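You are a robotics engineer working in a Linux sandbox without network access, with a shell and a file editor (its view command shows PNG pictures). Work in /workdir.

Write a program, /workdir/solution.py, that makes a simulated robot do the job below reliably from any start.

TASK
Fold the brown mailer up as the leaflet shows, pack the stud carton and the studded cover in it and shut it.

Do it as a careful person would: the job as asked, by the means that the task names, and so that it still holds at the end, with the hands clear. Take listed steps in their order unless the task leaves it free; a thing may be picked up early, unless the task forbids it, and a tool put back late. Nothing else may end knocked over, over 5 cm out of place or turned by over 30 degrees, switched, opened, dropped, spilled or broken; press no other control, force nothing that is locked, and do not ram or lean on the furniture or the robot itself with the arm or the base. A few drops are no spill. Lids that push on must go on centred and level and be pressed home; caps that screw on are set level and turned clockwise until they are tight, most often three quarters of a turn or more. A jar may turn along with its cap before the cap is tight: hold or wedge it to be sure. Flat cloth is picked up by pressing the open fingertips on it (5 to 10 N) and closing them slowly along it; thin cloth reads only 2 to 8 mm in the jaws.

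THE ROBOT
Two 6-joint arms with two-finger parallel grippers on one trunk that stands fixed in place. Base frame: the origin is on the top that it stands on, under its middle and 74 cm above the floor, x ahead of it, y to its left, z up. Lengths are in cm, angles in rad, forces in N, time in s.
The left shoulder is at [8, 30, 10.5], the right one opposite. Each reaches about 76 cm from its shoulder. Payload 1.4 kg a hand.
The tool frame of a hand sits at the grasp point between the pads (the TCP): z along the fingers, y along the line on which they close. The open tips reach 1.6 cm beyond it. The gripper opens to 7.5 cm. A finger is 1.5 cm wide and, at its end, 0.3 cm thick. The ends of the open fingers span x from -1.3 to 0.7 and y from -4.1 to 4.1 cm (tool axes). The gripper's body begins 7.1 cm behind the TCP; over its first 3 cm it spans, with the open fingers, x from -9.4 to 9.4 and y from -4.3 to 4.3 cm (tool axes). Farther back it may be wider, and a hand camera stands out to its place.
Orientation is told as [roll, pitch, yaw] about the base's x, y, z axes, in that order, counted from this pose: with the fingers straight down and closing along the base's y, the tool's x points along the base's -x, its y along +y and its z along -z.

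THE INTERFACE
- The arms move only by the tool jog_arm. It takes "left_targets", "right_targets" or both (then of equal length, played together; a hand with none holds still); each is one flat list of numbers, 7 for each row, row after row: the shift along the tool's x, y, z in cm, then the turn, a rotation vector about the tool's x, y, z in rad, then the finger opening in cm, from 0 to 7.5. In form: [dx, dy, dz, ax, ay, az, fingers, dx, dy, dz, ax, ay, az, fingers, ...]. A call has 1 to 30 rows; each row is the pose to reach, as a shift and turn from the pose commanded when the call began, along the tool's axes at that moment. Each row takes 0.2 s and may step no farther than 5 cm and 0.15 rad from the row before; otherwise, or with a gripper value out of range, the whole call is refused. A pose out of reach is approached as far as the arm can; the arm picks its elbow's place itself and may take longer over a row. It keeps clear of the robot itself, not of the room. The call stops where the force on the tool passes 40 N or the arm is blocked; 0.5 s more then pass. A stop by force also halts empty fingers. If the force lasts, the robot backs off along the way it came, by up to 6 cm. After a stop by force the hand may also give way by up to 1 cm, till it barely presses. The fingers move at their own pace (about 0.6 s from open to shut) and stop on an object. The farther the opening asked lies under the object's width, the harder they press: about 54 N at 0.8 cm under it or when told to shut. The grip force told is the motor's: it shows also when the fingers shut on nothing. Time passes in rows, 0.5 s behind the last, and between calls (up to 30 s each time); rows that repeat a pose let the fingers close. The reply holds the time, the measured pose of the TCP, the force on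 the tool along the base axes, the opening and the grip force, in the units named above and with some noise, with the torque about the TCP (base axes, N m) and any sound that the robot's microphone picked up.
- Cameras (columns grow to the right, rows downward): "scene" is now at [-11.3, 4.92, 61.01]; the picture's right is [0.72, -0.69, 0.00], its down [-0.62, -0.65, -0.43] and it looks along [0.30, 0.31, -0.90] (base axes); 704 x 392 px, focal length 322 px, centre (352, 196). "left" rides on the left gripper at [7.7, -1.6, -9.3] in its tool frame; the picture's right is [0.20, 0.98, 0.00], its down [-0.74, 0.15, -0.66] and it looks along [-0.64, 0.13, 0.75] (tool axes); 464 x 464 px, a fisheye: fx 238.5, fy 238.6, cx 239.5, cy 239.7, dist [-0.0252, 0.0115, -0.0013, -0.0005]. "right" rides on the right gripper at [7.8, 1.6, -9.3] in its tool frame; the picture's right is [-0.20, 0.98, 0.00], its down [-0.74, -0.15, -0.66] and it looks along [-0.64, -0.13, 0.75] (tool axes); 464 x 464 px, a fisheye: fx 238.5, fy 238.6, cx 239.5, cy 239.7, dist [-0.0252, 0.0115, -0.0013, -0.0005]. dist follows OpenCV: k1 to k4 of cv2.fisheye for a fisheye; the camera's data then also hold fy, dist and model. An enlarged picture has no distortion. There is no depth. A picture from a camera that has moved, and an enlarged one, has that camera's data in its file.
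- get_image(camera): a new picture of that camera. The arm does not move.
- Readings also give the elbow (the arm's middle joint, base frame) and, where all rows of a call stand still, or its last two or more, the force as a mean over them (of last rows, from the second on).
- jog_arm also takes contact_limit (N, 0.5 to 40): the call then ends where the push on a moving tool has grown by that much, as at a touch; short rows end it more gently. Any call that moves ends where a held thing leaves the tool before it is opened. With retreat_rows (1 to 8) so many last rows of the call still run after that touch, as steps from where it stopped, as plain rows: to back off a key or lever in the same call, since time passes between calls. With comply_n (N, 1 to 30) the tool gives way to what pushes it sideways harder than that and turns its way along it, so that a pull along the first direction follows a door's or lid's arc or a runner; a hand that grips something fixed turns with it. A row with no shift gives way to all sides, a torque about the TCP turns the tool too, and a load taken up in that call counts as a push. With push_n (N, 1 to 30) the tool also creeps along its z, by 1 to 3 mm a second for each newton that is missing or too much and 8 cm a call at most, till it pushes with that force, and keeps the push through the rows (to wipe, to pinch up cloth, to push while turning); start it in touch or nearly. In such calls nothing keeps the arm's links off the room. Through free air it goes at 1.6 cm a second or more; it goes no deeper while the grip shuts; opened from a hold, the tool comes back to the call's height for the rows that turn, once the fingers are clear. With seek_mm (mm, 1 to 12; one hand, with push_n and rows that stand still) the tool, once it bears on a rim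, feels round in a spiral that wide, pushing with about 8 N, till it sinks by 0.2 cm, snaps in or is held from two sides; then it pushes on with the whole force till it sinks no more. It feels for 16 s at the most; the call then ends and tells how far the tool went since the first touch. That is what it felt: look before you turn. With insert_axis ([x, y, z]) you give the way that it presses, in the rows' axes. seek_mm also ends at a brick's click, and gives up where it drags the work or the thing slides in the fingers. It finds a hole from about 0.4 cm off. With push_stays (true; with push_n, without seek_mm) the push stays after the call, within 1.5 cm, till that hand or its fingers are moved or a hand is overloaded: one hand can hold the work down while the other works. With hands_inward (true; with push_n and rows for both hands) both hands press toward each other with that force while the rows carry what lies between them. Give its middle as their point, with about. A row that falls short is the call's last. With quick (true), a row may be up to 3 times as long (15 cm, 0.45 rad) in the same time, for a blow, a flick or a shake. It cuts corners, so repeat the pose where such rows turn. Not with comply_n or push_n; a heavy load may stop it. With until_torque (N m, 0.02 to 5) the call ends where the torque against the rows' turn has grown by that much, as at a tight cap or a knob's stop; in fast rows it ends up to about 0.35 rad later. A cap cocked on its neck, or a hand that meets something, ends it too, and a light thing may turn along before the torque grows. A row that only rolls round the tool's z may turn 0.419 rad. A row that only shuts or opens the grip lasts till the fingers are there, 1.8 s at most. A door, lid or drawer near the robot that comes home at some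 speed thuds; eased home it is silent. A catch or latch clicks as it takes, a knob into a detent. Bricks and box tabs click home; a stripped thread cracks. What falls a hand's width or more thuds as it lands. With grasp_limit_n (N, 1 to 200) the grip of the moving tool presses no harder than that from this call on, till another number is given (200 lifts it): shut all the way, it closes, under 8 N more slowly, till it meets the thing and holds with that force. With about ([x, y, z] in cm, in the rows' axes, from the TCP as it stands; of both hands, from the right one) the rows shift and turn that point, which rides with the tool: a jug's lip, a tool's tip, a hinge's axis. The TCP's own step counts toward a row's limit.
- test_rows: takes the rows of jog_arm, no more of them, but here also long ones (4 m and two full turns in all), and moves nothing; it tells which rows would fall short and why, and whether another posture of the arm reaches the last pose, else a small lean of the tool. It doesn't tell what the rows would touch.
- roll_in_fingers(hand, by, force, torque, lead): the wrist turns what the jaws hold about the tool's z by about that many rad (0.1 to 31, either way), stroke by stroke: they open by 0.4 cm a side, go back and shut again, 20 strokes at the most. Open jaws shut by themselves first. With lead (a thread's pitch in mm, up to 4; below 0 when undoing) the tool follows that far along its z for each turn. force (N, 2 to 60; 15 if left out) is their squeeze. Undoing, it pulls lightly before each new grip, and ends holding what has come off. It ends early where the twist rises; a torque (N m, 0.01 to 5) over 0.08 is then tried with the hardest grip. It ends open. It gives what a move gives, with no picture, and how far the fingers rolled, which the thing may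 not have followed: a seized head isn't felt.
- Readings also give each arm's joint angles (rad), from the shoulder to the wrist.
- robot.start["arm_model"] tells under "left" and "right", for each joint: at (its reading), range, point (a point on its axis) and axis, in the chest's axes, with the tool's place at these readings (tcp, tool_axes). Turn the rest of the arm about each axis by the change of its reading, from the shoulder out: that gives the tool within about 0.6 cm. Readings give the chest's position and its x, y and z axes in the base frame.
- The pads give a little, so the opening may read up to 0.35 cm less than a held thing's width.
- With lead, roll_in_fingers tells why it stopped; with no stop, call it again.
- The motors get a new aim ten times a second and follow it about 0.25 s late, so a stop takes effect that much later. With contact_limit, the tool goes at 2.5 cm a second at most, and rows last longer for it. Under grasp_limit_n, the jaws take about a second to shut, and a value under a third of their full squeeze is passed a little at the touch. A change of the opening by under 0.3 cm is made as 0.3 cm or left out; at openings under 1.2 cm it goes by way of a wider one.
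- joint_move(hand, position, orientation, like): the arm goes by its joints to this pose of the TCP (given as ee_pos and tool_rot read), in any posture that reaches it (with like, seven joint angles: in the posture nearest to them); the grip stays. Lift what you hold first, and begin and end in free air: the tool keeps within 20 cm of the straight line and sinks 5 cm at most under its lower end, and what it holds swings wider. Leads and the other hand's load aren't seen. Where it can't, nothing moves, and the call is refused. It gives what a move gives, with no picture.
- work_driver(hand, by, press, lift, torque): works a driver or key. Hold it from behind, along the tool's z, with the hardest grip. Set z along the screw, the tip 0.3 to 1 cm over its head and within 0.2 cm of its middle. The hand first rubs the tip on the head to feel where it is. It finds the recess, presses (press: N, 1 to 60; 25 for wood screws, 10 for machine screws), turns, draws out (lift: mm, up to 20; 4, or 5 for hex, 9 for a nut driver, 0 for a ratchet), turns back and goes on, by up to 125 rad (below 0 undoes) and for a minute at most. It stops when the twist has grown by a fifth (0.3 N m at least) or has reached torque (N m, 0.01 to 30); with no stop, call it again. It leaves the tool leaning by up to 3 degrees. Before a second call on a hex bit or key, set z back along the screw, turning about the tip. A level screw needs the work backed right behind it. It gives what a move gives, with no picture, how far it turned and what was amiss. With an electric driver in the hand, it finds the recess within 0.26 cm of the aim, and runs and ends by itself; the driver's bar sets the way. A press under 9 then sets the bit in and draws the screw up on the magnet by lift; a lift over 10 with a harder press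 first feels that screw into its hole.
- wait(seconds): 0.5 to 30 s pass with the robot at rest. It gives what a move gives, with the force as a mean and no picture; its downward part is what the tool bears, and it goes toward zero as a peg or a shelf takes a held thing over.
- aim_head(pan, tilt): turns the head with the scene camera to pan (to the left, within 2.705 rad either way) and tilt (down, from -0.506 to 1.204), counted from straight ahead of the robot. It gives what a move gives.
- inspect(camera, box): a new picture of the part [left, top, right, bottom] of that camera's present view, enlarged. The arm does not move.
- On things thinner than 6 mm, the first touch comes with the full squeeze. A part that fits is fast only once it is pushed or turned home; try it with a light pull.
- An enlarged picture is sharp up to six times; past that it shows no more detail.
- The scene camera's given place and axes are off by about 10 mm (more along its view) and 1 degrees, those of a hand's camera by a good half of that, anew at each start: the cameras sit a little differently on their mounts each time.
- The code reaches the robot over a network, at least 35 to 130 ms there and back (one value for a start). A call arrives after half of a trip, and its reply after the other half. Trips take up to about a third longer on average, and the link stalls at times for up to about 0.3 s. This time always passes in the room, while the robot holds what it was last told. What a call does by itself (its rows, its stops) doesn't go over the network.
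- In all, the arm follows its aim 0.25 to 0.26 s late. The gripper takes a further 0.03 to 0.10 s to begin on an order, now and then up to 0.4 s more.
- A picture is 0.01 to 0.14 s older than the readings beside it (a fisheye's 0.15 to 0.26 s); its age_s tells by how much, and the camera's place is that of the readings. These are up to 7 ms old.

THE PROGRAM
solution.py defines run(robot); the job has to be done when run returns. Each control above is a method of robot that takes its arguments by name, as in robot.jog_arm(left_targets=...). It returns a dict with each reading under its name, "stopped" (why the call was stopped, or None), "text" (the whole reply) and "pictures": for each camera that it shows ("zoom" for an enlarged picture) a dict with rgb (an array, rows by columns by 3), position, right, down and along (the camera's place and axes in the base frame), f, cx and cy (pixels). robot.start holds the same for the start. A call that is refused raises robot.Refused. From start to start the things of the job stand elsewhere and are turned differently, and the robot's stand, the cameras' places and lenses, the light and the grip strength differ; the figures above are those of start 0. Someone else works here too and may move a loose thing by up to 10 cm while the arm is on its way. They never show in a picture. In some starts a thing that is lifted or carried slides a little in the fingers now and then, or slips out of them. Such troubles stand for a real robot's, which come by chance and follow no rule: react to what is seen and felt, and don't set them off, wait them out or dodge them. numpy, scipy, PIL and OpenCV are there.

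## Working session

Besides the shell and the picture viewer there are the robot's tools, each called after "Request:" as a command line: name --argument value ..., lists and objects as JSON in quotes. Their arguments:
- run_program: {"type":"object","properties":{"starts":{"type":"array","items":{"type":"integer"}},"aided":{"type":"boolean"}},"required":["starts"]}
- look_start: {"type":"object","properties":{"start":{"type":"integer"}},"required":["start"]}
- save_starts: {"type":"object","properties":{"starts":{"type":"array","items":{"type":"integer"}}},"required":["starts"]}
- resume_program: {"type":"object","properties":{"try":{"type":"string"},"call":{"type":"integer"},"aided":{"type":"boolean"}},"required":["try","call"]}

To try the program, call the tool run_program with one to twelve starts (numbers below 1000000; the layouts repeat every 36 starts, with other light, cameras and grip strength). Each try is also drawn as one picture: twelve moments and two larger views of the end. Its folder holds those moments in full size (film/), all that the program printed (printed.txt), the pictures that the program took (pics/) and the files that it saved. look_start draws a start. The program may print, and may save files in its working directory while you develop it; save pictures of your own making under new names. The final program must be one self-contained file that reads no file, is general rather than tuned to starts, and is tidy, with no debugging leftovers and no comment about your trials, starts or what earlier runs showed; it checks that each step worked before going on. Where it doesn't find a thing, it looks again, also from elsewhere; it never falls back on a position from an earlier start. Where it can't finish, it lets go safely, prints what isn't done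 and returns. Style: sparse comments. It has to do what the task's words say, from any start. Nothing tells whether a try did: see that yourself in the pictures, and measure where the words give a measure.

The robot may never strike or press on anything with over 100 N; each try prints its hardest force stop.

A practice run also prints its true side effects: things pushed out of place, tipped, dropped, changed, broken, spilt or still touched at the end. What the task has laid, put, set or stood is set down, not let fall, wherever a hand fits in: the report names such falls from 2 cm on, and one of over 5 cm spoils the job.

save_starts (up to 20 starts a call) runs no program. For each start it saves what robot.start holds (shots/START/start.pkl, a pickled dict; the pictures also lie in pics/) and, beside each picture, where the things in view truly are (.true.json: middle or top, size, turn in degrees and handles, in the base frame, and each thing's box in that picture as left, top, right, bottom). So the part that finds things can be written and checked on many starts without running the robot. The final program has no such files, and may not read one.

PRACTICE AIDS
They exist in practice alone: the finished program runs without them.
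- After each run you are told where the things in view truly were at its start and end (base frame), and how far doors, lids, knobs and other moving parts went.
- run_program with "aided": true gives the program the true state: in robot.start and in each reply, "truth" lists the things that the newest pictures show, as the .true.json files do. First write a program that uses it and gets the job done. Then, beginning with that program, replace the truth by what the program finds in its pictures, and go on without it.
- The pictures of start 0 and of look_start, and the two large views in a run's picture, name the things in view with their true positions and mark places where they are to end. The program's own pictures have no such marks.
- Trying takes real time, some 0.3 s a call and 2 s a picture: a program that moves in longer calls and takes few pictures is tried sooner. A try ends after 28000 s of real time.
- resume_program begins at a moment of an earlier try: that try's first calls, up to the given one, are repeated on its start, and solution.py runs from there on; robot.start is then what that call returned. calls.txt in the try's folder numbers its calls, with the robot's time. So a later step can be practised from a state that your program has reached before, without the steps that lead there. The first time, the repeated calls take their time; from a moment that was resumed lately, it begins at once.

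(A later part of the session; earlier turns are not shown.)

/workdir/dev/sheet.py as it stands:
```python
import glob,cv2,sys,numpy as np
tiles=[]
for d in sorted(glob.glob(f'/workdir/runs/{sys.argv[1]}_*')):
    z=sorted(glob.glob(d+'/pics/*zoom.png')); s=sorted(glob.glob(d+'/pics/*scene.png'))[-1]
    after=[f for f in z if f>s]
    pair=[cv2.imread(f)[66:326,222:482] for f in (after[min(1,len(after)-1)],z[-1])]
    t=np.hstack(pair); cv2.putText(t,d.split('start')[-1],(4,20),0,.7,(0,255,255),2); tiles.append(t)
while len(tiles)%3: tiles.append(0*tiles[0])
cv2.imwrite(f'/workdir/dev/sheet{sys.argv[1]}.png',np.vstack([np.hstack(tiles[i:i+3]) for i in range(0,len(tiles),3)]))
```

```bash
cd /workdir; ls; ls dev src; cmp solution.py dev/final_v2.py && echo same; wc -l solution.py; cat src/50_fold.py
```

```text
dev
pics
runs
shots
solution.py
src
start0
states
viz
dev:
__pycache__
build.py
cal1.pkl
cal1.py
cal2.py
cal3.py
d.sh
des.py
dry.py
ed.py
fake.py
final_v1.py
final_v2.py
h.py
kin.py
last.sh
lay.py
ld.py
lg.sh
lib.py
lk.py
mont.py
ov.py
rect.py
s_all.py
s_front.py
s_lid.py
s_prep.py
s_tmp.py
s_wings.py
sheet.py
sheet103.png
sheet106.png
short.py
sm.sh
sol.py
st.py
t_lid.py
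t_mc.py
t_park.py
t_ref.py
t_ref2.py
t_ref3.py
t_self.py
t_thing.py
tl.sh
tmp.png
v.sh
vis.py

src:
10_core.py
15_box.py
20_vision.py
25_fit.py
30_things.py
40_job.py
45_pack.py
48_hold.py
50_fold.py
60_lid.py
70_run.py
same
1582 solution.py

    def clasp(self, arm, name, point, heading, folds, opening=0.0, step=1.0, flip=1):
        """The pose with the jaws on both faces of a panel, one pad against its outer face."""
        R, t = panel_frames((0, 0, 0), folds)[name]
        along = vec(cos(heading), sin(heading), 0)
        axes = R @ np.c_[flip * np.cross(UP, along), flip * UP, along]
        return self.on(arm, R @ vec(*point, THICK / 2) + t, axes, opening, step, -flip)

    def raise_front(self, hand):
        """Tips the blank over the table's edge to get hold of the front wall, and stands that wall up."""
        def wall(angle, opening=0.0, shift=(0, 0, 0), step=1.0):
            p, *rest = self.clasp(hand, "front", (-8.6, 6.5), -30, {"front": angle}, opening, step)
            return p + rz(self.box[2]) @ shift, *rest

        def flap(z, step=2.5):
            return self.on(helper, (27, 1, z), upright(50, 45, 145), 0, step)

        helper = self.other(hand)
        self.square_blank(vec(*between(self.table[0], {34: (25.2, 0.7, 12), 42: (29.7, -1, 3), 48: (33, -1, 0)})))
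        dip = np.interp(self.table[0] - self.box[0], (9, 18), (4, 2.8)) * (1 - self.folds.get("front", 0) / 45)
        self.mark("square")
        self.approach({helper: flap(4), hand: wall(66, OPEN, (-5.9, 0, 1.6))})
        self.go({hand: [wall(66, OPEN, (-5.9, 0, -1.55))], helper: [flap(1)]})
        self.go({helper: [flap(-dip, 0.3)]})
        self.show("tipped")
        self.go({hand: [wall(50, OPEN, (-1.7, 0, -1.1), 0.6), wall(42, OPEN, (-0.7, 0, -1), 0.5)]})
        self.tip(hand, -1, "in")
        self.go({hand: [wall(42, 3, (-0.7, 0, -1), 0.5), wall(42, 1.8, (-0.7, 0, -0.7), 0.5)]}, hold=1)
        self.go({hand: [wall(42, 0, (-0.7, 0, 0), 0.5)], helper: [flap(0, 0.6), flap(5)]}, hold=2)
        self.tip(hand, 0, "gripped")
        self.check_grip(hand)
        self.rest(helper)
        way = [wall(angle) for angle in (55, 70, 85)]
        self.box = FRONT_PLACE
        self.go({hand: way + [wall(angle) for angle in (100, 115, 130, 140)]})
        self.call("wait", seconds=6)
        self.tip(hand, 0, "over")
        self.go({hand: [wall(120), wall(100), wall(80, shift=(0, 0, -1))]})
        self.note_grip(hand)
        self.folds["front"] = 70
        self.let_go(hand)

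    def crease_front(self, hand):
        """Bends the front wall far over, so that it springs back upright."""
        self.bring(hand, FRONT_PLACE)
        self.box = FRONT_PLACE
        self.go({hand: [self.holding(hand, by=0.2 * UP, pitch=pitch) for pitch in (15, 30, 45, 58)]})
        self.call("wait", seconds=6)
        self.tip(hand, 0, "over")
        self.go({hand: [self.holding(hand, pitch=pitch) for pitch in (35, 15, 0)]})
        self.check_grip(hand)

    def raise_back(self, hand):
        """Lifts one side of the blank to get hold of a back ear, and creases the back wall by that ear."""
        def wall(angle, bend, z, opening=0.0, out=0.0, step=1.0):
            p, *rest = self.clasp(hand, ear, (9.3, 14.2), -114, {"back": angle, ear: bend}, opening, step, flip=-1)
            return p + rz(self.box[2]) @ vec(0.4 * out, out, z), *rest

        ear, holder = ("back ear", 1), self.other(hand)
        self.bring(holder, vec(27, -9.5, 8))
        self.approach({hand: wall(0, 42, 2, opening=6, out=7)})
        self.go({holder: [self.holding(holder, by=0.6 * UP, roll=9, step=0.3)], hand: [wall(0, 38, -1.2, opening=6, out=7)]})
        self.tip(hand, 1, "lifted")
        self.go({hand: [wall(0, 38, -1.2, opening=6, step=0.6)]})
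        self.tip(hand, 1, "forked")
        self.go({holder: [self.holding(holder, step=0.3)], hand: [wall(0, 38, 0, opening=4, step=0.3)]})
        self.go({hand: [wall(0, 38, 0.3, step=0.3)]}, hold=3)
        self.tip(hand, 0, "gripped")
        self.check_grip(hand, holder)
        self.go({hand: [wall(35, 30, 1.5)]})
        self.show("35")
        self.folds["back"] = 35
        self.let_go(holder)
        for key in [(65, 22, 2.3), (90, 0, 2.6), (115, -24, 1.6), (132, -24, 0.5), (148, -22, 0.3)]:
            self.go({hand: [wall(*key)]})
            self.tip(hand, 0, key)
            self.check_grip(hand)
        self.call("wait", seconds=6)
        self.go({hand: [wall(130, -24, 0.3), wall(112, -24, 0.5), wall(98, -22, 0.8)]})
        self.go({hand: [self.shifted(hand, 0, 4)]})
        self.folds["back"] = 82
        self.leave(hand, (2, 4, 4))

    def fold_ears(self, hand):
        sweeps = {("back ear", 8.6): {-35: (45, 37, 84), 60: (48, 40, 82), 145: (53, 47, 100)},
                  ("front ear", -8.6): {-35: (-7, 35, 142), 60: (11, 38, 140), 145: (20, 38, 112)}}
        self.bring(self.other(hand), vec(27, -7, -8) if hand is self.left else vec(28.5, 2, 15))
        for (kind, x), postures in sweeps.items():
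            def at(angle, up=0.0, step=1.0):
                R, t = panel_frames((0, 0, 0), {**self.folds, (kind, 1): angle})[kind, 1]
                return self.on(hand, R @ vec(x, 14.7, -0.5) + t + up * vec(0, 0.7, 1),
                               upright(*between(angle, postures)), 0, step)

            self.approach({hand: at(-35, 4)})
            dev_short = self.trace(hand, [at(angle) for angle in (-35, 0, 25, 45, 65, 85)], 1.2)
            self.tip(hand, 0, f"{kind} mid {norm(dev_short):.1f}")
            self.go({hand: [at(angle) for angle in (110, 125, 140, 155)]})
            self.call("wait", seconds=5)
            self.tip(hand, 0, kind)
            self.go({hand: [at(110), at(85), at(60, 1), at(60, 5, 2)]})
            self.check_grip(*self.grips)
            self.folds[kind, hand.side] = 76
        self.rest(hand)

    def beside(self, hand, y, z, lean, opening=0.0, step=1.0):
        """The pose with the outer fingertip at this height beside the box, the jaws across the side wall."""
        return self.on(hand, (-0.8, y, z), rx(-lean) @ ry(-np.interp(y, (11, 21), (36, 12))) @ DOWN, opening, step, 1)

    def raise_side(self, hand):
        """Tilts the box to get a finger under a side wall, and stands that wall up."""
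        holder, at = self.other(hand), partial(self.beside, hand)
        self.bring(holder, SIDE_PLACE * [1, hand.side, hand.side])
        self.approach({hand: at(26, 3.5, 48)})
        self.go({holder: [self.holding(holder, roll=11, step=0.3)]})
        self.go({hand: [at(24.5, 1.2, 48), at(21.2, 1.2, 48)]})
        self.go({hand: [at(19.8, 4.4, 48)], holder: [self.holding(holder, pitch=-8, step=0.3)]})
        self.tip(hand, 1, "under")
        self.check_grip(holder)
        self.go({hand: [at(19.3, 5, 50, 3.3)]})
        self.trace(hand, [at(17.3, 4.7, 52, 6), at(14, 4.9, 52, 6), at(11.3, 4.6, 52, 6)], 1)
        self.tip(hand, 1, "up")
        self.call("wait", seconds=3)
        self.go({hand: [at(23, 5, 52, 6)], holder: [self.holding(holder)]})
        self.folds.update({("outer", hand.side): 50, ("top", hand.side): 25})
        self.rest(hand)

    def back_ear(self, hand, back, bend=93, opening=0.0, up=0.0, step=1.0):
        """The pose that holds a back ear from above, with the back wall and the ear at these angles."""
        R, t = panel_frames((0, 0, 0), {"back": back, ("back ear", 1): bend})["back ear", 1]
        axes = ry(90 - back) @ rz(bend - 90) @ upright(0, 50, 180)
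        return self.on(hand, R @ vec(9 + up, 13.6 + 0.3 * up, THICK / 2) + t, axes, opening, step)

    def right_back(self, hand):
        """Changes over to a back ear and holds the sagging back wall upright by it, for the side wall to close."""
        self.let_go(hand)
        self.look({("outer", -hand.side): 90, ("top", -hand.side): 50, ("inner", -hand.side): 20})
        ear = partial(self.back_ear, hand, self.folds["back"])
        self.swing({hand: ear(80, 4, 7)})
        self.go({hand: [ear(80, 4), ear(80, step=0.4)]}, hold=2)
        self.check_grip(hand)
        self.go({hand: [ear(), self.back_ear(hand, 86)]})
        self.tip(hand, 0, "ear")
        self.note_grip(hand)

    def roll_side(self, hand):
        """One finger holds the outer wall upright, the other rolls the inner wall over, and both press it home."""
        helper, at = self.other(hand), partial(self.beside, hand)
        self.bring(helper, SIDE_PLACE * [1, hand.side, hand.side])
        self.approach({hand: at(24, 3.3, 52, 3.3)})
        self.old_clicks.setdefault(hand, self.clicks)
        self.trace(hand, [at(18.5, 3.3, 52, 3.3), at(14.5, 4.1, 52, 6), at(12.5, 4.6, 52, 6), at(11.3, 4.6, 52, 6)], 1)
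        self.tip(hand, 1, "up")
        self.go({hand: [at(11, 4.5, 33, 5.7, 0.5)]})
        self.tip(hand, 1, "caged")
        if not self.locked:
            self.right_back(helper)
        self.go({hand: [at(11.1, 4.5, 14, 5.6, 0.5), at(11.1, 3.3, 4, 4.7, 0.5)]})
        self.tip(hand, 1, "backed")
        if not self.locked:
            self.go({helper: [self.back_ear(helper, 89.5)]})
        for _ in range(4):  # a fresh crease jams the tabs on the floor
            self.go({hand: [at(11.1, 2.2, 0, 3.5, 0.3)]})
            self.call("wait", seconds=4)
            self.tip(hand, 1, "low")
            self.go({hand: [at(11.1, 1.4, 0, 2.3, 0.3), at(10.5, 1.5, 0, 0, 0.3)]}, hold=4)
            self.call("wait", seconds=3)
            self.tip(hand, 1, "squeezed")
            if self.gap(hand) < 1.15:
                break
            self.go({hand: [at(11.1, 2.2, 0, 3.5, 0.5), at(11.1, 3.3, 4, 5.6, 0.5)]})
        if not 0.6 < self.gap(hand) < 1.3:
            raise Lost("the inner wall was not caught")
        self.grips[hand] = vec(-0.8, 10.5, 3.8), upright(0, 36, 180)
        self.seat_tabs(hand)
        self.locked.add(hand)
        self.folds.update({(kind, hand.side): 90 for kind in ("outer", "top", "inner", "front ear", "back ear")}, back=89)
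        self.go({hand: [self.holding(hand)]}, hold=2)
        self.let_go(helper)

    def seat_tabs(self, hand):
        """Slides the lightly shut jaws down the doubled wall till its tabs click into the floor."""
        helper, light = self.other(hand), 0.8
        for back in (89.5, 89.5, 87, 87, 84, 92, 95, 89.5, 89.5):
            self.go({hand: [self.shifted(hand, 0, 1.3), self.holding(hand, 1.3, step=0.5)]}, hold=1)
            if self.clicks > self.old_clicks[hand]:
                return
            if not self.locked:
                self.go({helper: [self.back_ear(helper, back)]})
            self.go({hand: [self.holding(hand, light)]}, hold=3)
            squeeze = self.last[hand.name + "_finger_force"]
            self.tip(hand, 0, f"light {light:.2f} {squeeze}")
            self.go({hand: [self.holding(hand, light, (-0.7, 0.3, -4.2), step=0.25)]}, hold=2)
            self.tip(hand, 0, f"slid {self.clicks}")
            self.go({hand: [self.holding(hand, light, -2.2 * UP)]})
            light += np.clip((squeeze - 9) / 100, -0.1, 0.1)
        if self.clicks == self.old_clicks[hand]:
            raise Failed("the tabs did not click home")
```

```bash
cd /workdir; python dev/sheet.py 107; cat src/10_core.py
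```

```text
"""Folds the roll-end mailer, packs the carton and the cover in it and shuts it."""
import re
import traceback
from contextlib import suppress
from functools import partial

import cv2
import numpy as np
from scipy.optimize import differential_evolution, least_squares
from scipy.spatial.distance import cdist
from scipy.spatial.transform import Rotation

UP = np.array([0.0, 0.0, 1.0])
DOWN = np.diag([-1.0, 1.0, -1.0])
TIP = np.array([0.15, 0.0, 1.6])  # fingertips in the tool frame; all poses below are of this point
JOINTS = [0, 1, 3, 4, 5, 6]
FRICTION_LAG = np.radians([0.25, 0.45, 0.6, 0.3, 0.45, 0.4])
OPEN = 7.5
MAST_BALLS = np.vstack([(0, 0, 2, 5.3), (0, 0, 7, 3.8), np.linspace((0, 0, 10, 2.5), (-10, 0, 55, 2.5), 16)])
FOOT_BALLS = np.array([(0, 0, 0, 4.0), (-3, 0, 0, 3.5), *((6, y, 1, 4) for y in (-37, -30, -23, 23, 30, 37))])
TOUCH = 0.4  # cm a row while meeting something hard
FINGER_BALLS = [(-0.25, 0.15, -0.5, 0.5), (-0.8, 0.3, -1.7, 0.9), (-0.5, 0.6, -3.5, 1.0), (-2.5, 0.6, -3.5, 1.0),
                (-4.3, 0.8, -5.2, 1.2), (-0.9, 1.0, -5.2, 1.4), (-1, 1.6, -7.2, 1.8), (-4, 1.6, -7.2, 1.7),
                (-7, 1.4, -7.5, 1.5), (-9.3, 1.4, -7.8, 1.4)]
HAND_BALLS = np.array([*((x, y, -9.5, 1.7) for x in (-1, -4.6, -8.3) for y in (-2.9, 0, 2.9)), (-8.5, 0, -11.5, 1.8),
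                       (-4.6, 0, -12, 3.1), (-4.6, 0, -15, 3.1), (0, -0.6, -13.8, 1), (2.5, -0.9, -13.5, 1),
                       (5, -1.3, -13.1, 1), (8.2, -1.7, -12.4, 2.1)])


class Failed(Exception):
    pass


class Lost(Failed):
    """What the hand should hold is not in it."""


def turn(vector):
    return Rotation.from_rotvec(vector).as_matrix()


def turn_of(matrix):
    return Rotation.from_matrix(matrix).as_rotvec()


def rx(deg):
    return turn([np.radians(deg), 0, 0])


def ry(deg):
    return turn([0, np.radians(deg), 0])


def rz(deg):
    return turn([0, 0, np.radians(deg)])


def sin(deg):
    return np.sin(np.radians(deg))


def cos(deg):
    return np.cos(np.radians(deg))


def bearing(v):
    return np.degrees(np.arctan2(v[1], v[0]))


def wrap(deg, period=360):
    return (deg + period / 2) % period - period / 2


def norm(v):
    return np.linalg.norm(v, axis=-1)


def unit(v):
    v = np.asarray(v, float)
    return v / (norm(v)[..., None] + 1e-12)


def vec(*values):
    return np.array(values, float)


def between(key, table):
    """Interpolates a table of rows of numbers."""
    return [np.interp(key, list(table), column) for column in zip(*table.values())]


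def apart_from(balls, others):
    """The least gap between two sets of spheres, given as rows of x, y, z and radius."""
    return (cdist(balls[:, :3], others[:, :3]) - others[:, 3] - balls[:, 3:]).min()


def foot_gaps(points):
    """How far each point lies from the arms' feet."""
    return norm(np.maximum(np.abs(np.c_[points[:, 0] - 6, np.abs(points[:, 1]) - 30, points[:, 2]]) - (3.7, 10, 5.3), 0))


def body_gap(balls):
    """How far an arm stays from the head's mast, and its hand from its upper arm and both arms' feet."""
    hand, upper_arm = balls[:36], balls[36:43]
    return min(apart_from(balls, MAST_BALLS), apart_from(hand, upper_arm) - 0.5, (foot_gaps(hand) - hand[:, 3]).min() - 1.2)


class Arm:
    """Kinematics of one arm. `fit` holds joint offsets, base error and camera mount error."""

    PRIOR = np.r_[0.01, 0.01, 0.015, [0.035] * 3, 0.7, 0.7, 0.3, [0.012] * 3, [0.5] * 3, [0.008] * 3]

    def __init__(self, name, start):
        model, chest = start["arm_model"][name], np.array(start["chest position"])
        self.name = name
        self.side = 1 if name == "left" else -1
        self.zero = np.array(model["at"])[JOINTS]
        self.limits = np.array(model["range"])[JOINTS].T + [[0.02], [-0.02]]
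        self.easy = np.clip(self.limits, [-1.3, -0.6, 0.8, -1.3, 0.5, -2], [1.3, 1.3, 2.8, 1.5, 2.6, 2])
        self.points = np.array(model["point"])[JOINTS] + chest
        self.axes = unit(np.array(model["axis"])[JOINTS])
        self.R0 = turn(turn_of(np.array(model["tool_axes"]).T))
        self.p0 = np.array(model["tcp"]) + chest + self.R0 @ TIP
        self.base = self.points[0] * [1, 1, 0]
        self.fit = np.zeros(18)
        self.opening = OPEN
        self.sync(start)

    def angles(self, reply):
        return np.array(reply[self.name + "_joint angles"])[JOINTS]

    def reading(self, reply):
        R = Rotation.from_euler("xyz", reply[self.name + "_tool_rot"]).as_matrix() @ DOWN
        return np.array(reply[self.name + "_ee_pos"]) + R @ TIP, R

    def sync(self, reply):
        self.q = self.angles(reply)
        self.lead = np.zeros(6)
        self.commanded = self.reading(reply)

    def settle(self, reply):
        """Takes up the drift that stopped calls leave between the commands and the arm, at rest in free air."""
        self.q = self.q + 0.8 * (self.angles(reply) - self.q)
        self.commanded = self.chain(self.q + self.lead)[:2]

    def chain(self, q):
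        R, t, points, axes = np.eye(3), np.zeros(3), [], []
        for point, axis, step in zip(self.points, self.axes, turn(self.axes * (q - self.zero)[:, None])):
            points.append(R @ point + t)
            axes.append(R @ axis)
            R = R @ step
            t = points[-1] - R @ point
        return R @ self.p0 + t, R @ self.R0, np.array(points), np.array(axes)

    def pose(self, q=None):
        p, R, _, _ = self.chain((self.q if q is None else q) + self.fit[:6])
        lean = turn(self.fit[9:12])
        return lean @ (p - self.base) + self.base + self.fit[6:9], lean @ R

    def balls(self, q=None, opening=None):
        """The arm's shape as spheres: rows of x, y, z and radius."""
        p, R, (_, shoulder, elbow, wrist, _, roll), axes = self.chain((self.q if q is None else q) + self.fit[:6])
        knee = elbow + 0.06 * (wrist - elbow) + 0.22 * np.cross(wrist - elbow, axes[2])
        hub = roll + 3.7 * self.side * axes[5]
        half = (self.opening if opening is None else opening) / 2
        fingers = [(x, side * (y + half), z, r) for x, y, z, r in FINGER_BALLS for side in (1, -1)]
        hand = np.vstack([fingers, HAND_BALLS * [1, self.side, 1, 1]])
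        hand[:, :3] = p + hand[:, :3] @ R.T
        links = [(shoulder, elbow, 3.8, 7), (elbow - 1.5 * axes[2], knee - axes[2], 4.2, 2),
                 (elbow + 1.5 * axes[2], knee + axes[2], 4.2, 2), (knee, wrist, 3.9, 8), (wrist, hub, 3.9, 3),
                 (hub, hub + 8 * self.side * axes[4], 3.7, 4)]
        balls = np.vstack([hand] + [np.linspace([*a, r], [*b, r], count) for a, b, r, count in links])
        return balls + [*self.fit[6:9], 0]

    def solve(self, p, R, q=None):
        """Joint readings at which the fingertips truly have this pose, and the miss in cm."""
        lean = turn(self.fit[9:12]).T
        p, R = lean @ (p - self.base - self.fit[6:9]) + self.base, lean @ R
        if q is None:
            q = vec(-self.side * np.radians(bearing(p - self.base)), 0.4, 1.5, 1.0, 1.57, 0)
        for _ in range(40):
            at, At, points, axes = self.chain(q + self.fit[:6])
            miss = np.r_[p - at, 20 * turn_of(R @ At.T)]
            if norm(miss) < 0.01:
                break
            J = np.vstack([np.cross(axes, at - points).T, 20 * axes.T])
            step = J.T @ np.linalg.solve(J @ J.T + np.eye(6), miss)
            q = np.clip(q + step * min(1, 0.5 / np.abs(step).max()), *self.limits)
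        return q, norm(miss)

    def line(self, q, goal, count):
        """Joint rows along the straight line from q to the goal pose."""
        p, R = self.pose(q)
        swing, rows = turn_of(R.T @ goal[1]), []
        for f in np.arange(1, count + 1) / count:
            q, miss = self.solve(p + f * (goal[0] - p), R @ turn(f * swing), q)
            if miss > 1.5:
                raise Failed(f"the {self.name} arm cannot reach {np.round(goal[0], 1)}")
            rows.append(q)
        return rows

    def targets(self, rows):
        """jog_arm numbers for these rows; each joint is led by what friction makes it lag."""
        p0, R0 = self.commanded
        numbers = []
        for q, opening in rows:
            self.lead = np.clip(self.lead + 2 * (q - self.q), -FRICTION_LAG, FRICTION_LAG)
            self.q, self.opening = q, float(np.clip(opening, 0, OPEN))
            (at, At), (p, R, _, _) = self.commanded, self.chain(q + self.lead)
            swing = turn_of(At.T @ R)
            excess = max(1, norm(p - at) / 4.7, norm(swing) / 0.145)
            self.commanded = p, R = at + (p - at) / excess, At @ turn(swing / excess)
            numbers += [*(R0.T @ (p - R @ TIP - p0) + TIP), *turn_of(R0.T @ R), self.opening]
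        return [round(float(x), 5) for x in numbers]


class Rig:
    """Both arms and the cameras, in one calibrated frame."""

    HEAD_PRIOR = np.r_[1.5, 0.7, 0.7, [0.015] * 3]

    def __init__(self, robot):
        self.robot = robot
        self.last = robot.start
        self.left, self.right = self.arms = Arm("left", robot.start), Arm("right", robot.start)
        self.head_fit = np.zeros(6)
        self.gaze = self.overview = None
        self.clicks = 0

    def call(self, control, **arguments):
        try:
            reply = getattr(self.robot, control)(**arguments)
        except self.robot.Refused as refusal:
            for arm in self.arms:
                if arm.name + "_targets" in arguments:
                    arm.sync(self.last)
            raise Failed(f"the robot refused a call: {refusal}") from refusal
        self.last = {**self.last, **reply, "pictures": None}
        self.clicks += str(reply.get("heard")).count("click")
        return reply

    def other(self, arm):
        return self.right if arm is self.left else self.left

    def where(self, arm):
        return arm.pose(arm.angles(self.last))

    def gap(self, arm):
        return self.last[arm.name + "_opening"]

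    def play(self, rows, hold=0, loaded=False, **options):
        """Plays {arm: [(joints, opening), ...]}. It goes on after card that shifts in the jaws or a slight shortfall."""
        total, shortfalls = max(len(r) for r in rows.values()) + hold, 0
        rows = {arm: r + r[-1:] * (total - len(r)) for arm, r in rows.items()}
        while any(rows.values()):
            targets = {arm.name + "_targets": arm.targets(r[:30]) for arm, r in rows.items()}
            reply = self.call("jog_arm", **targets, **options)
            slip = re.search(r"row (\d+).*left the tool", reply["stopped"] or "")
            short = re.search(r"out of reach.*\(row (\d+):.*short by ([\d.]+) cm and ([\d.]+) rad", reply["text"])
            if not (reply["stopped"] or "out of reach" in reply["text"]):
                rows = {arm: r[30:] for arm, r in rows.items()}
                continue
            for arm in rows:
                arm.sync(self.last)
            if slip and loaded:
                raise Lost("it slipped out")
            shortfalls += not slip
            if not (slip or short and float(short[2]) < 1.2 and float(short[3]) < 0.15 and shortfalls < 12):
                raise Failed(f"a move ended early ({reply['stopped'] or 'out of reach'})")
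            rows = {arm: r[int(slip[1]) - 1 if slip else int(short[1]):] for arm, r in rows.items()}
            for arm, r in rows.items():
                r[:1] = [(x, opening) for q, opening in r[:1] for x in self.joint_rows(arm, arm.q, q)]

    def go(self, ways, step=1.5, hold=0, **options):
        """Moves {arm: [(place, axes, opening[, step]), ...]} on straight lines, the arms in step."""
        rows = {arm: [(arm.q, arm.opening)] for arm in ways}
        for i in range(max(len(way) for way in ways.values())):
            goals = {arm: way[min(i, len(way) - 1)] for arm, way in ways.items()}
            count = 1
            for arm, goal in goals.items():
                p, R = arm.pose(rows[arm][-1][0])
                pace = (*goal, step)[3]
                count = max(count, norm(goal[0] - p) / pace, abs(goal[2] - rows[arm][-1][1]) / (2 * pace),
                            norm(turn_of(R.T @ goal[1])) / min(0.1, 0.1 * pace))
            count = int(np.ceil(count - 0.01))
            for arm, goal in goals.items():
                q, opening = rows[arm][-1]
                rows[arm] += zip(arm.line(q, goal, count), np.linspace(opening, goal[2], count + 1)[1:])
        self.play({arm: r[1:] for arm, r in rows.items()}, hold, **options)

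    def trace(self, arm, way, most, lead=0.0, **options):
        """Follows poses against a spring, leading each by what the soft arm fell short. Returns the last shortfall."""
        for p, *rest in way:
            self.go({arm: [(p + lead, *rest)]}, **options)
            short = p - self.where(arm)[0]
            lead = np.clip(lead + 0.8 * short, -most, most)
        return short

    def room(self, balls, others):
        """How far an arm stays from other spheres, the robot's body, the table and the leaflet."""
        ground = np.minimum(balls[:, 2], balls[:, 0] + 4 + 0.3 * balls[:, 2]) - balls[:, 3]
        return min(apart_from(balls, others), body_gap(balls), ground.min())

    def joint_rows(self, arm, a, b):
        poses = [arm.pose(q) for q in np.linspace(a, b, 7)]
        count = max(max(norm(p - P) / 3.5, norm(turn_of(r.T @ R)) / 0.11) for (p, r), (P, R) in zip(poses, poses[1:]))
        return list(np.linspace(a, b, int(6 * count) + 2)[1:])

    def route(self, arm, goal, opening):
        """Joint rows to the goal through free air, by way of other postures if need be."""
        others = np.vstack([self.other(arm).balls() + [0, 0, 0, 1], self.obstacles()])

        def room(q):
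            return min(self.room(arm.balls(q, width), others) for width in {opening, arm.opening})

        ends = [(q, room(q) - 0.3) for q in (arm.q, goal)]

        def free(a, b):
            count = int(np.abs(b - a).max() / 0.05) + 2
            postures = np.linspace(a, b, count)[np.argsort(np.arange(count) * 0.618 % 1)[::-1]]
            return all(room(q) > min(2, *(r + 3 * np.abs(q - end).max() for end, r in ends)) for q in postures)

        way, random = [arm.q, goal], np.random.default_rng(0)
        for spread in np.linspace(0.1, 0.9, 1500):
            if all(free(a, b) for a, b in zip(way, way[1:])):
                return [(q, opening) for a, b in zip(way, way[1:]) for q in self.joint_rows(arm, a, b)]
            shares = np.sort(random.uniform(0, 1, (1 + (spread > 0.25), 1)), 0)
            detour = random.normal(0, spread, 6) + random.normal(0, spread / 3, (len(shares), 6))
            way = [arm.q, *np.clip(arm.q + shares * (goal - arm.q) + detour, *arm.easy), goal]
        raise Failed(f"no free way was found for the {arm.name} arm")

    def swing(self, goals):
        """Moves {arm: (place, axes, opening)} through free air, one arm after the other."""
        for arm, (p, R, opening, *_) in goals.items():
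            q, miss = arm.solve(p, R)
            if miss > 1.5:
                raise Failed(f"the {arm.name} arm cannot reach {np.round(p, 1)}")
            if np.abs(q - arm.q).max() > 0.04 or opening != arm.opening:
                self.play({arm: self.route(arm, q, opening)}, hold=1)
                arm.settle(self.last)

    def shifted(self, arm, by, opening=None):
        p, R = arm.pose()
        return p + by, R, arm.opening if opening is None else opening

    def raised(self, arm, z, opening=None):
        return self.shifted(arm, (z - arm.pose()[0][2]) * UP, opening)

    def aim(self, point):
        """Turns the head to a point and returns its new view."""
        offset = point - vec(-10, 0, 61)
        tilt = np.arctan2(-offset[2], norm(offset[:2]))
        self.call("aim_head", pan=float(np.radians(bearing(offset))), tilt=float(min(tilt, 1.2)))
        self.gaze, self.overview = point, self.picture()
        return self.overview

    def picture(self, camera="scene", box=None):
        if box is None:
            data = self.call("get_image", camera=camera)["pictures"][camera]
        else:
            data = self.call("inspect", camera=camera, box=[int(b) for b in box])["pictures"]["zoom"]
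        view = View(data, camera, self.last)
        view.p, view.R = self.camera_pose(view)
        return view

    def close_up(self, point, half):
        """An enlarged picture by the head camera of what lies within `half` cm of a point."""
        view = self.overview
        pixel, size = view.project(point), view.f[0] * half / ((point - view.p) @ view.R[:, 2])
        return self.picture(box=np.clip([pixel - size, pixel + size], 0, view.rgb.shape[1::-1]).ravel())

    def camera_pose(self, view):
        p, R = view.told
        if view.camera == "scene":
            pan, tilt = np.degrees(view.reply["head pan, tilt"])
            head = rz(pan) @ ry(tilt)
            return p + head @ self.head_fit[:3], turn(head @ self.head_fit[3:]) @ R
        arm = getattr(self, view.camera)
        read_p, read_R = arm.reading(view.reply)
        true_p, true_R = arm.pose(arm.angles(view.reply))
        return (true_p + true_R @ (read_R.T @ (p - read_p) + arm.fit[12:15]),
                true_R @ turn(arm.fit[15:]) @ read_R.T @ R)
```

View /workdir/dev/sheet107.png

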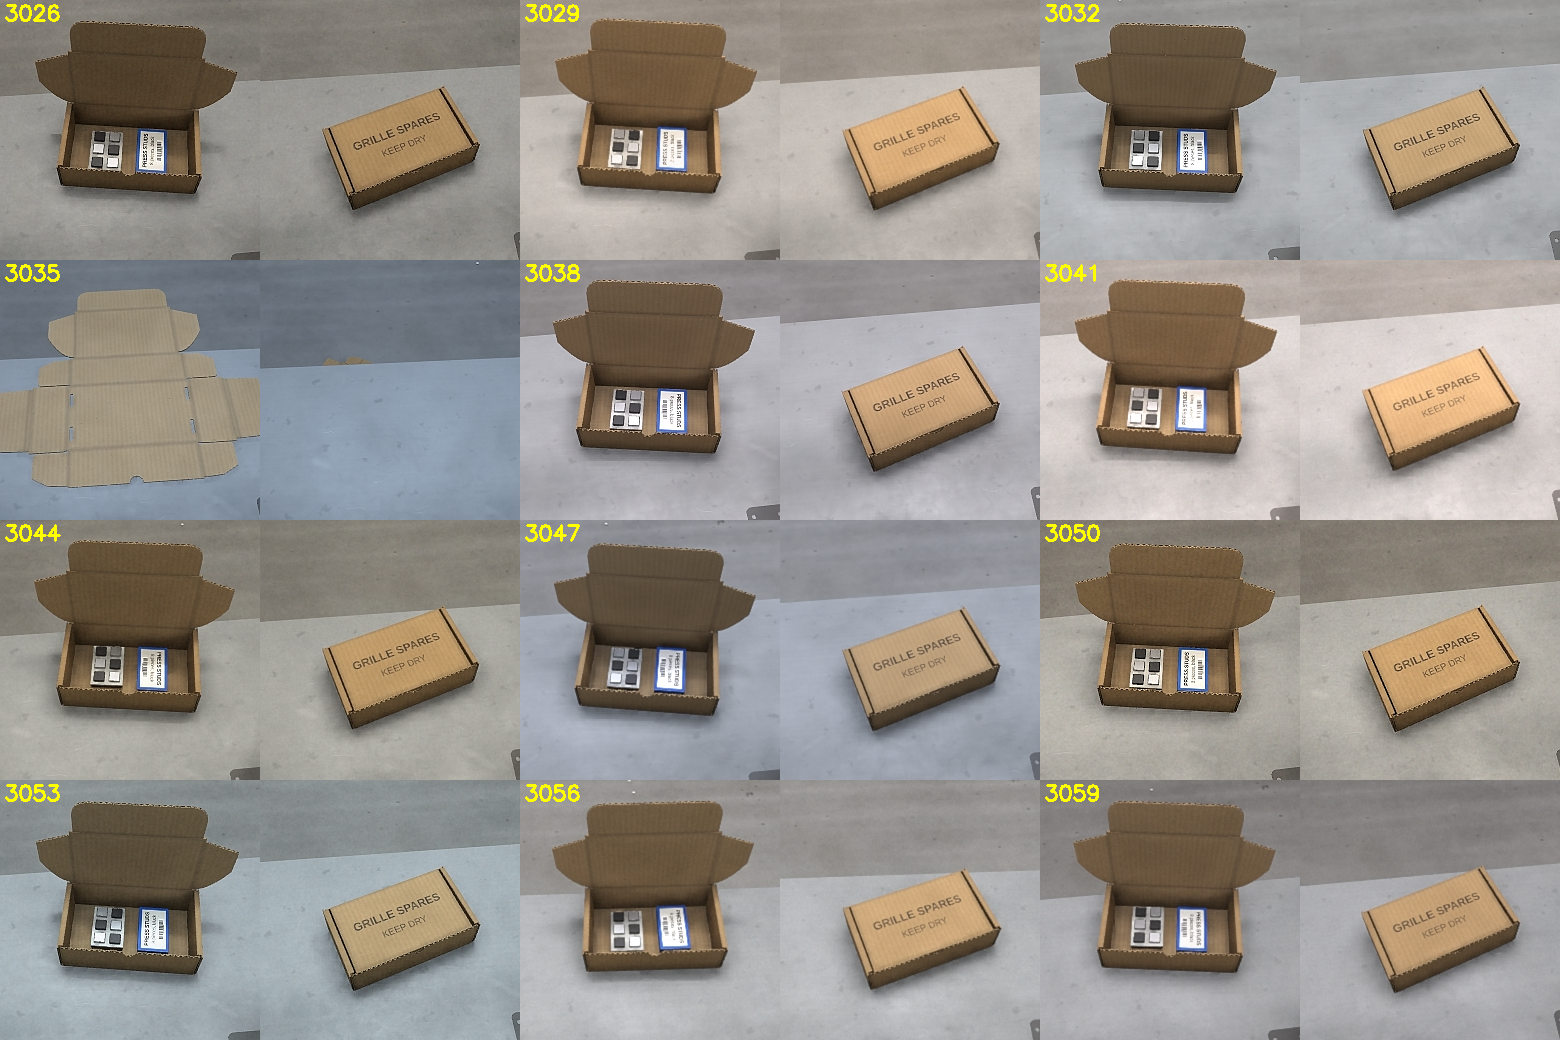

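```bash
cd /workdir; cat src/48_hold.py; cat src/70_run.py; cat dev/s_front.py
```

```text
    def on(self, arm, point, axes, opening=0.0, step=1.5, finger=0):
        """A pose told for the left hand in the box's frame, mirrored for the right hand.

        With `finger` (1 or -1) the point is the tip of the finger on that side of the tool's y.
        """
        mirror, spin = np.diag([1.0, arm.side, 1.0]), rz(self.box[2])
        middle = vec(*point) - finger * opening / 2 * axes[:, 1]
        return placed(mirror @ middle, self.box), spin @ mirror @ axes @ mirror, opening, step

    def holding(self, arm, opening=0.0, by=(0, 0, 0), roll=0.0, pitch=0.0, step=1.0):
        """The pose of a hand that holds the box, shifted `by`.

        `roll` lifts the box's other end; `pitch` turns the front wall inward about its crease.
        """
        (point, axes), tilt, pivot = self.grips[arm], rx(-roll) @ ry(pitch), vec(-6.15, 10.8, 0)
        return self.on(arm, pivot + tilt @ (point - pivot) + by, tilt @ axes, opening, step)

    def check_grip(self, *arms):
        if not all(0.1 < self.gap(arm) < 1.5 for arm in arms):
            raise Lost("the card is not in the jaws")

    def approach(self, goals):
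        """Swings up to the box and makes sure that it is still there."""
        self.swing(goals)
        self.check_grip(*self.grips)
        if not self.grips and not self.unmoved():
            raise Lost("the box was moved")

    def leave(self, arm, by):
        self.go({arm: [self.shifted(arm, rz(self.box[2]) @ (vec(*by) * [1, arm.side, 1]))]}, step=2.5)
        self.rest(arm)

    def wall_grip(self, arm):
        """The poses by which an arm takes its rolled side wall, or else the front wall."""
        point, axes = SIDE_GRIP if arm in self.locked else FRONT_GRIP
        above = point + (-0.8, -6 * axes[1, 2], 6)
        return self.on(arm, above, axes, 5), self.on(arm, point, axes, 5), self.on(arm, point, axes, 0, 0.4)

    def take(self, arm):
        above, *way = self.wall_grip(arm)
        self.approach({arm: above})
        self.go({arm: way}, hold=2)
        self.tip(arm, 0, "held")
        self.check_grip(arm)
        self.note_grip(arm, press=0.3)
        self.folds["front"] = 90

    def let_go(self, arm):
        self.go({arm: [self.holding(arm, 4), self.holding(arm, 4, (-1, 1, 6.5), step=2)]})
        del self.grips[arm]
        self.rest(arm)

    def carry(self, arm, goal):
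        for _ in range(3):
            way = []
            for self.box in np.linspace(self.box, goal, 4)[1:]:
                way.append(self.holding(arm))
            self.go({arm: way})
            self.check_grip(arm)
            self.look()
            if apart(self.box, goal) < 1.5:
                return
        raise Lost("the box does not follow the hand")

    def bring(self, arm, goal):
        """Carries the box to a place, where this arm alone keeps hold of it."""
        def reach(a):
            return min(self.margin(a, pose) for pose in self.wall_grip(a))

        other = self.other(arm)
        if other in self.grips:
            self.let_go(other)
            self.look()
        if arm not in self.grips:
            if reach(arm) < min(0, reach(other)):
                self.lay(other, vec(27, 0, 0), 0)
            self.take(arm)
        self.carry(arm, goal)

    def lay(self, arm, goal, within):
        """Leaves the box near a place, with both hands off it."""
        if apart(self.box, goal) > within:
            self.bring(arm, goal)
        for holder in list(self.grips):
            self.let_go(holder)
        self.look()

    def stand_back(self):
        """Opens the jaws and backs both hands away, one that holds the box last."""
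        for arm in sorted(self.arms, key=lambda arm: arm in self.grips):
            if arm in self.grips:
                with suppress(Failed):
                    self.go({arm: [self.holding(arm, step=0.3)]})
                    self.let_go(arm)
            self.grips.pop(arm, None)
            for back, up in ((6, 1), (3, 0.5), (0, 5), (4, 0)):
                (p, R), opening = self.where(arm), min(max(self.gap(arm) + 1, 3), OPEN)
                retreat = p - back * R[:, 2] + up * UP, R, opening
                if norm(p - self.rest_pose(arm)[0]) > 3 and self.margin(arm, retreat) > min(0, self.margin(arm, (p, R, opening))):
                    with suppress(Failed):
                        self.go({arm: [(p, R, opening), retreat]}, grasp_limit_n=200)
                    with suppress(Failed):
                        self.rest(arm)

    def persist(self, what, step, subject, creases=None, slack=None):
        self.unfinished = what
        if not any(self.attempt(step, subject, creases or {}, slack) for _ in range(4)):
            raise Failed("it did not work in four attempts")

    def attempt(self, step, subject, creases, slack):
        """Does a step that turns creases to these angles. With `slack`, the head camera has to see them that near."""
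        self.mark("begin " + self.unfinished)
        guesses = [{name: angle + share * (self.folds.get(name, 0) - angle) for name, angle in creases.items()}
                   for share in ((0, 0.5, 1) if creases else (0,))]
        try:
            step(subject)
        except Failed:
            self.log("FAILED", traceback.format_exc()[-400:])
            self.stand_back()
            self.look(*reversed(guesses))
            return False
        if slack is None:
            self.look()
            return True
        self.look(*guesses)
        return all(self.folds[name] > angle - slack for name, angle in creases.items())

    def prepare(self):
        """Measures the robot and the table, clears the work area and lays the blank square in it."""
        self.rest()
        self.locate_blank()
        self.persist("measuring the arms", self.measure, 5)
        for name in THINGS:
            self.persist(f"finding the {name}", self.locate_thing, name)
        self.persist("feeling for the table's edges", self.feel_table, max(place[1] for place in self.things.values()))
        self.mark(f"table {self.table}")
        for name in sorted(THINGS, key=lambda name: -self.things[name][1]):
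            self.persist(f"moving the {name} aside", self.park, name)
        self.persist("laying the mailer square", self.square_blank, WORK_PLACE)
        self.persist("measuring the arms", self.measure, 7)

    def fold_tray(self):
        self.persist("raising the front wall", self.raise_front, self.right, {"front": 72}, 22)
        self.persist("creasing the front wall", self.crease_front, self.right)
        self.persist("raising the back wall", self.raise_back, self.left, {"back": 80}, 14)
        for hand in (self.right, self.left):
            self.persist(f"folding the {hand.name} ears", self.fold_ears, hand, {("back ear", hand.side): 80}, 17)
        for hand in (self.left, self.right):
            walls = {("outer", hand.side): 50, ("top", hand.side): 25}
            self.persist(f"raising the {hand.name} side wall", self.raise_side, hand, walls, 28)
        for hand in (self.right, self.left):
            walls = {(kind, hand.side): 90 for kind in ("outer", "top", "inner")}
            self.persist(f"rolling the {hand.name} side wall", self.roll_side, hand, walls)

    def fill(self):
        for name in THINGS:
            self.persist(f"packing the {name}", self.pack, name)

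    def shut(self):
        self.folds["lid"] = 0
        self.persist("folding the tuck flap", self.fold_flap, self.right, {"flap": 63}, 18)
        self.persist("creasing the tuck flap", self.fold_flap, self.right, {"flap": 83}, 9)
        for hand in (self.right, self.left):
            self.persist(f"folding the {hand.name} wing", self.fold_wing, hand, {("wing", hand.side): 90}, 20)
        self.persist("tucking the lid in", self.shut_lid, self.left, {"lid": 86, "flap": 93}, 23)
        self.persist("pressing the lid home", self.press_lid, self.left, {"lid": 91}, 28)


def run(robot):
    job = Job(robot)
    try:
        job.prepare()
        job.fold_tray()
        job.fill()
        job.shut()
        print("The mailer is folded, packed and shut.")
    except Failed as failure:
        print(f"Not done: {job.unfinished} and all that follows ({failure}).")
        with suppress(Failed):
            job.stand_back()
import sys; sys.path.insert(0,'/workdir/dev')
from h import *
def main(j):
    snap=j.snap; j.snap=lambda *a,**k:None
    if j.n==0: j.prepare()
    j.mark('FRONT')
    go=Dev.go
    def g(s,w,*a,**k):
        try: go(s,w,*a,**k)
        finally:
            s.tip(s.right,-1,'>'); s.rep(s.left); s.rep(s.right)
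    Dev.go=g
    j.persist("raising the front wall", j.raise_front, j.right, {"front": 72}, 22); j.mark('done')
run=dev(main)
```

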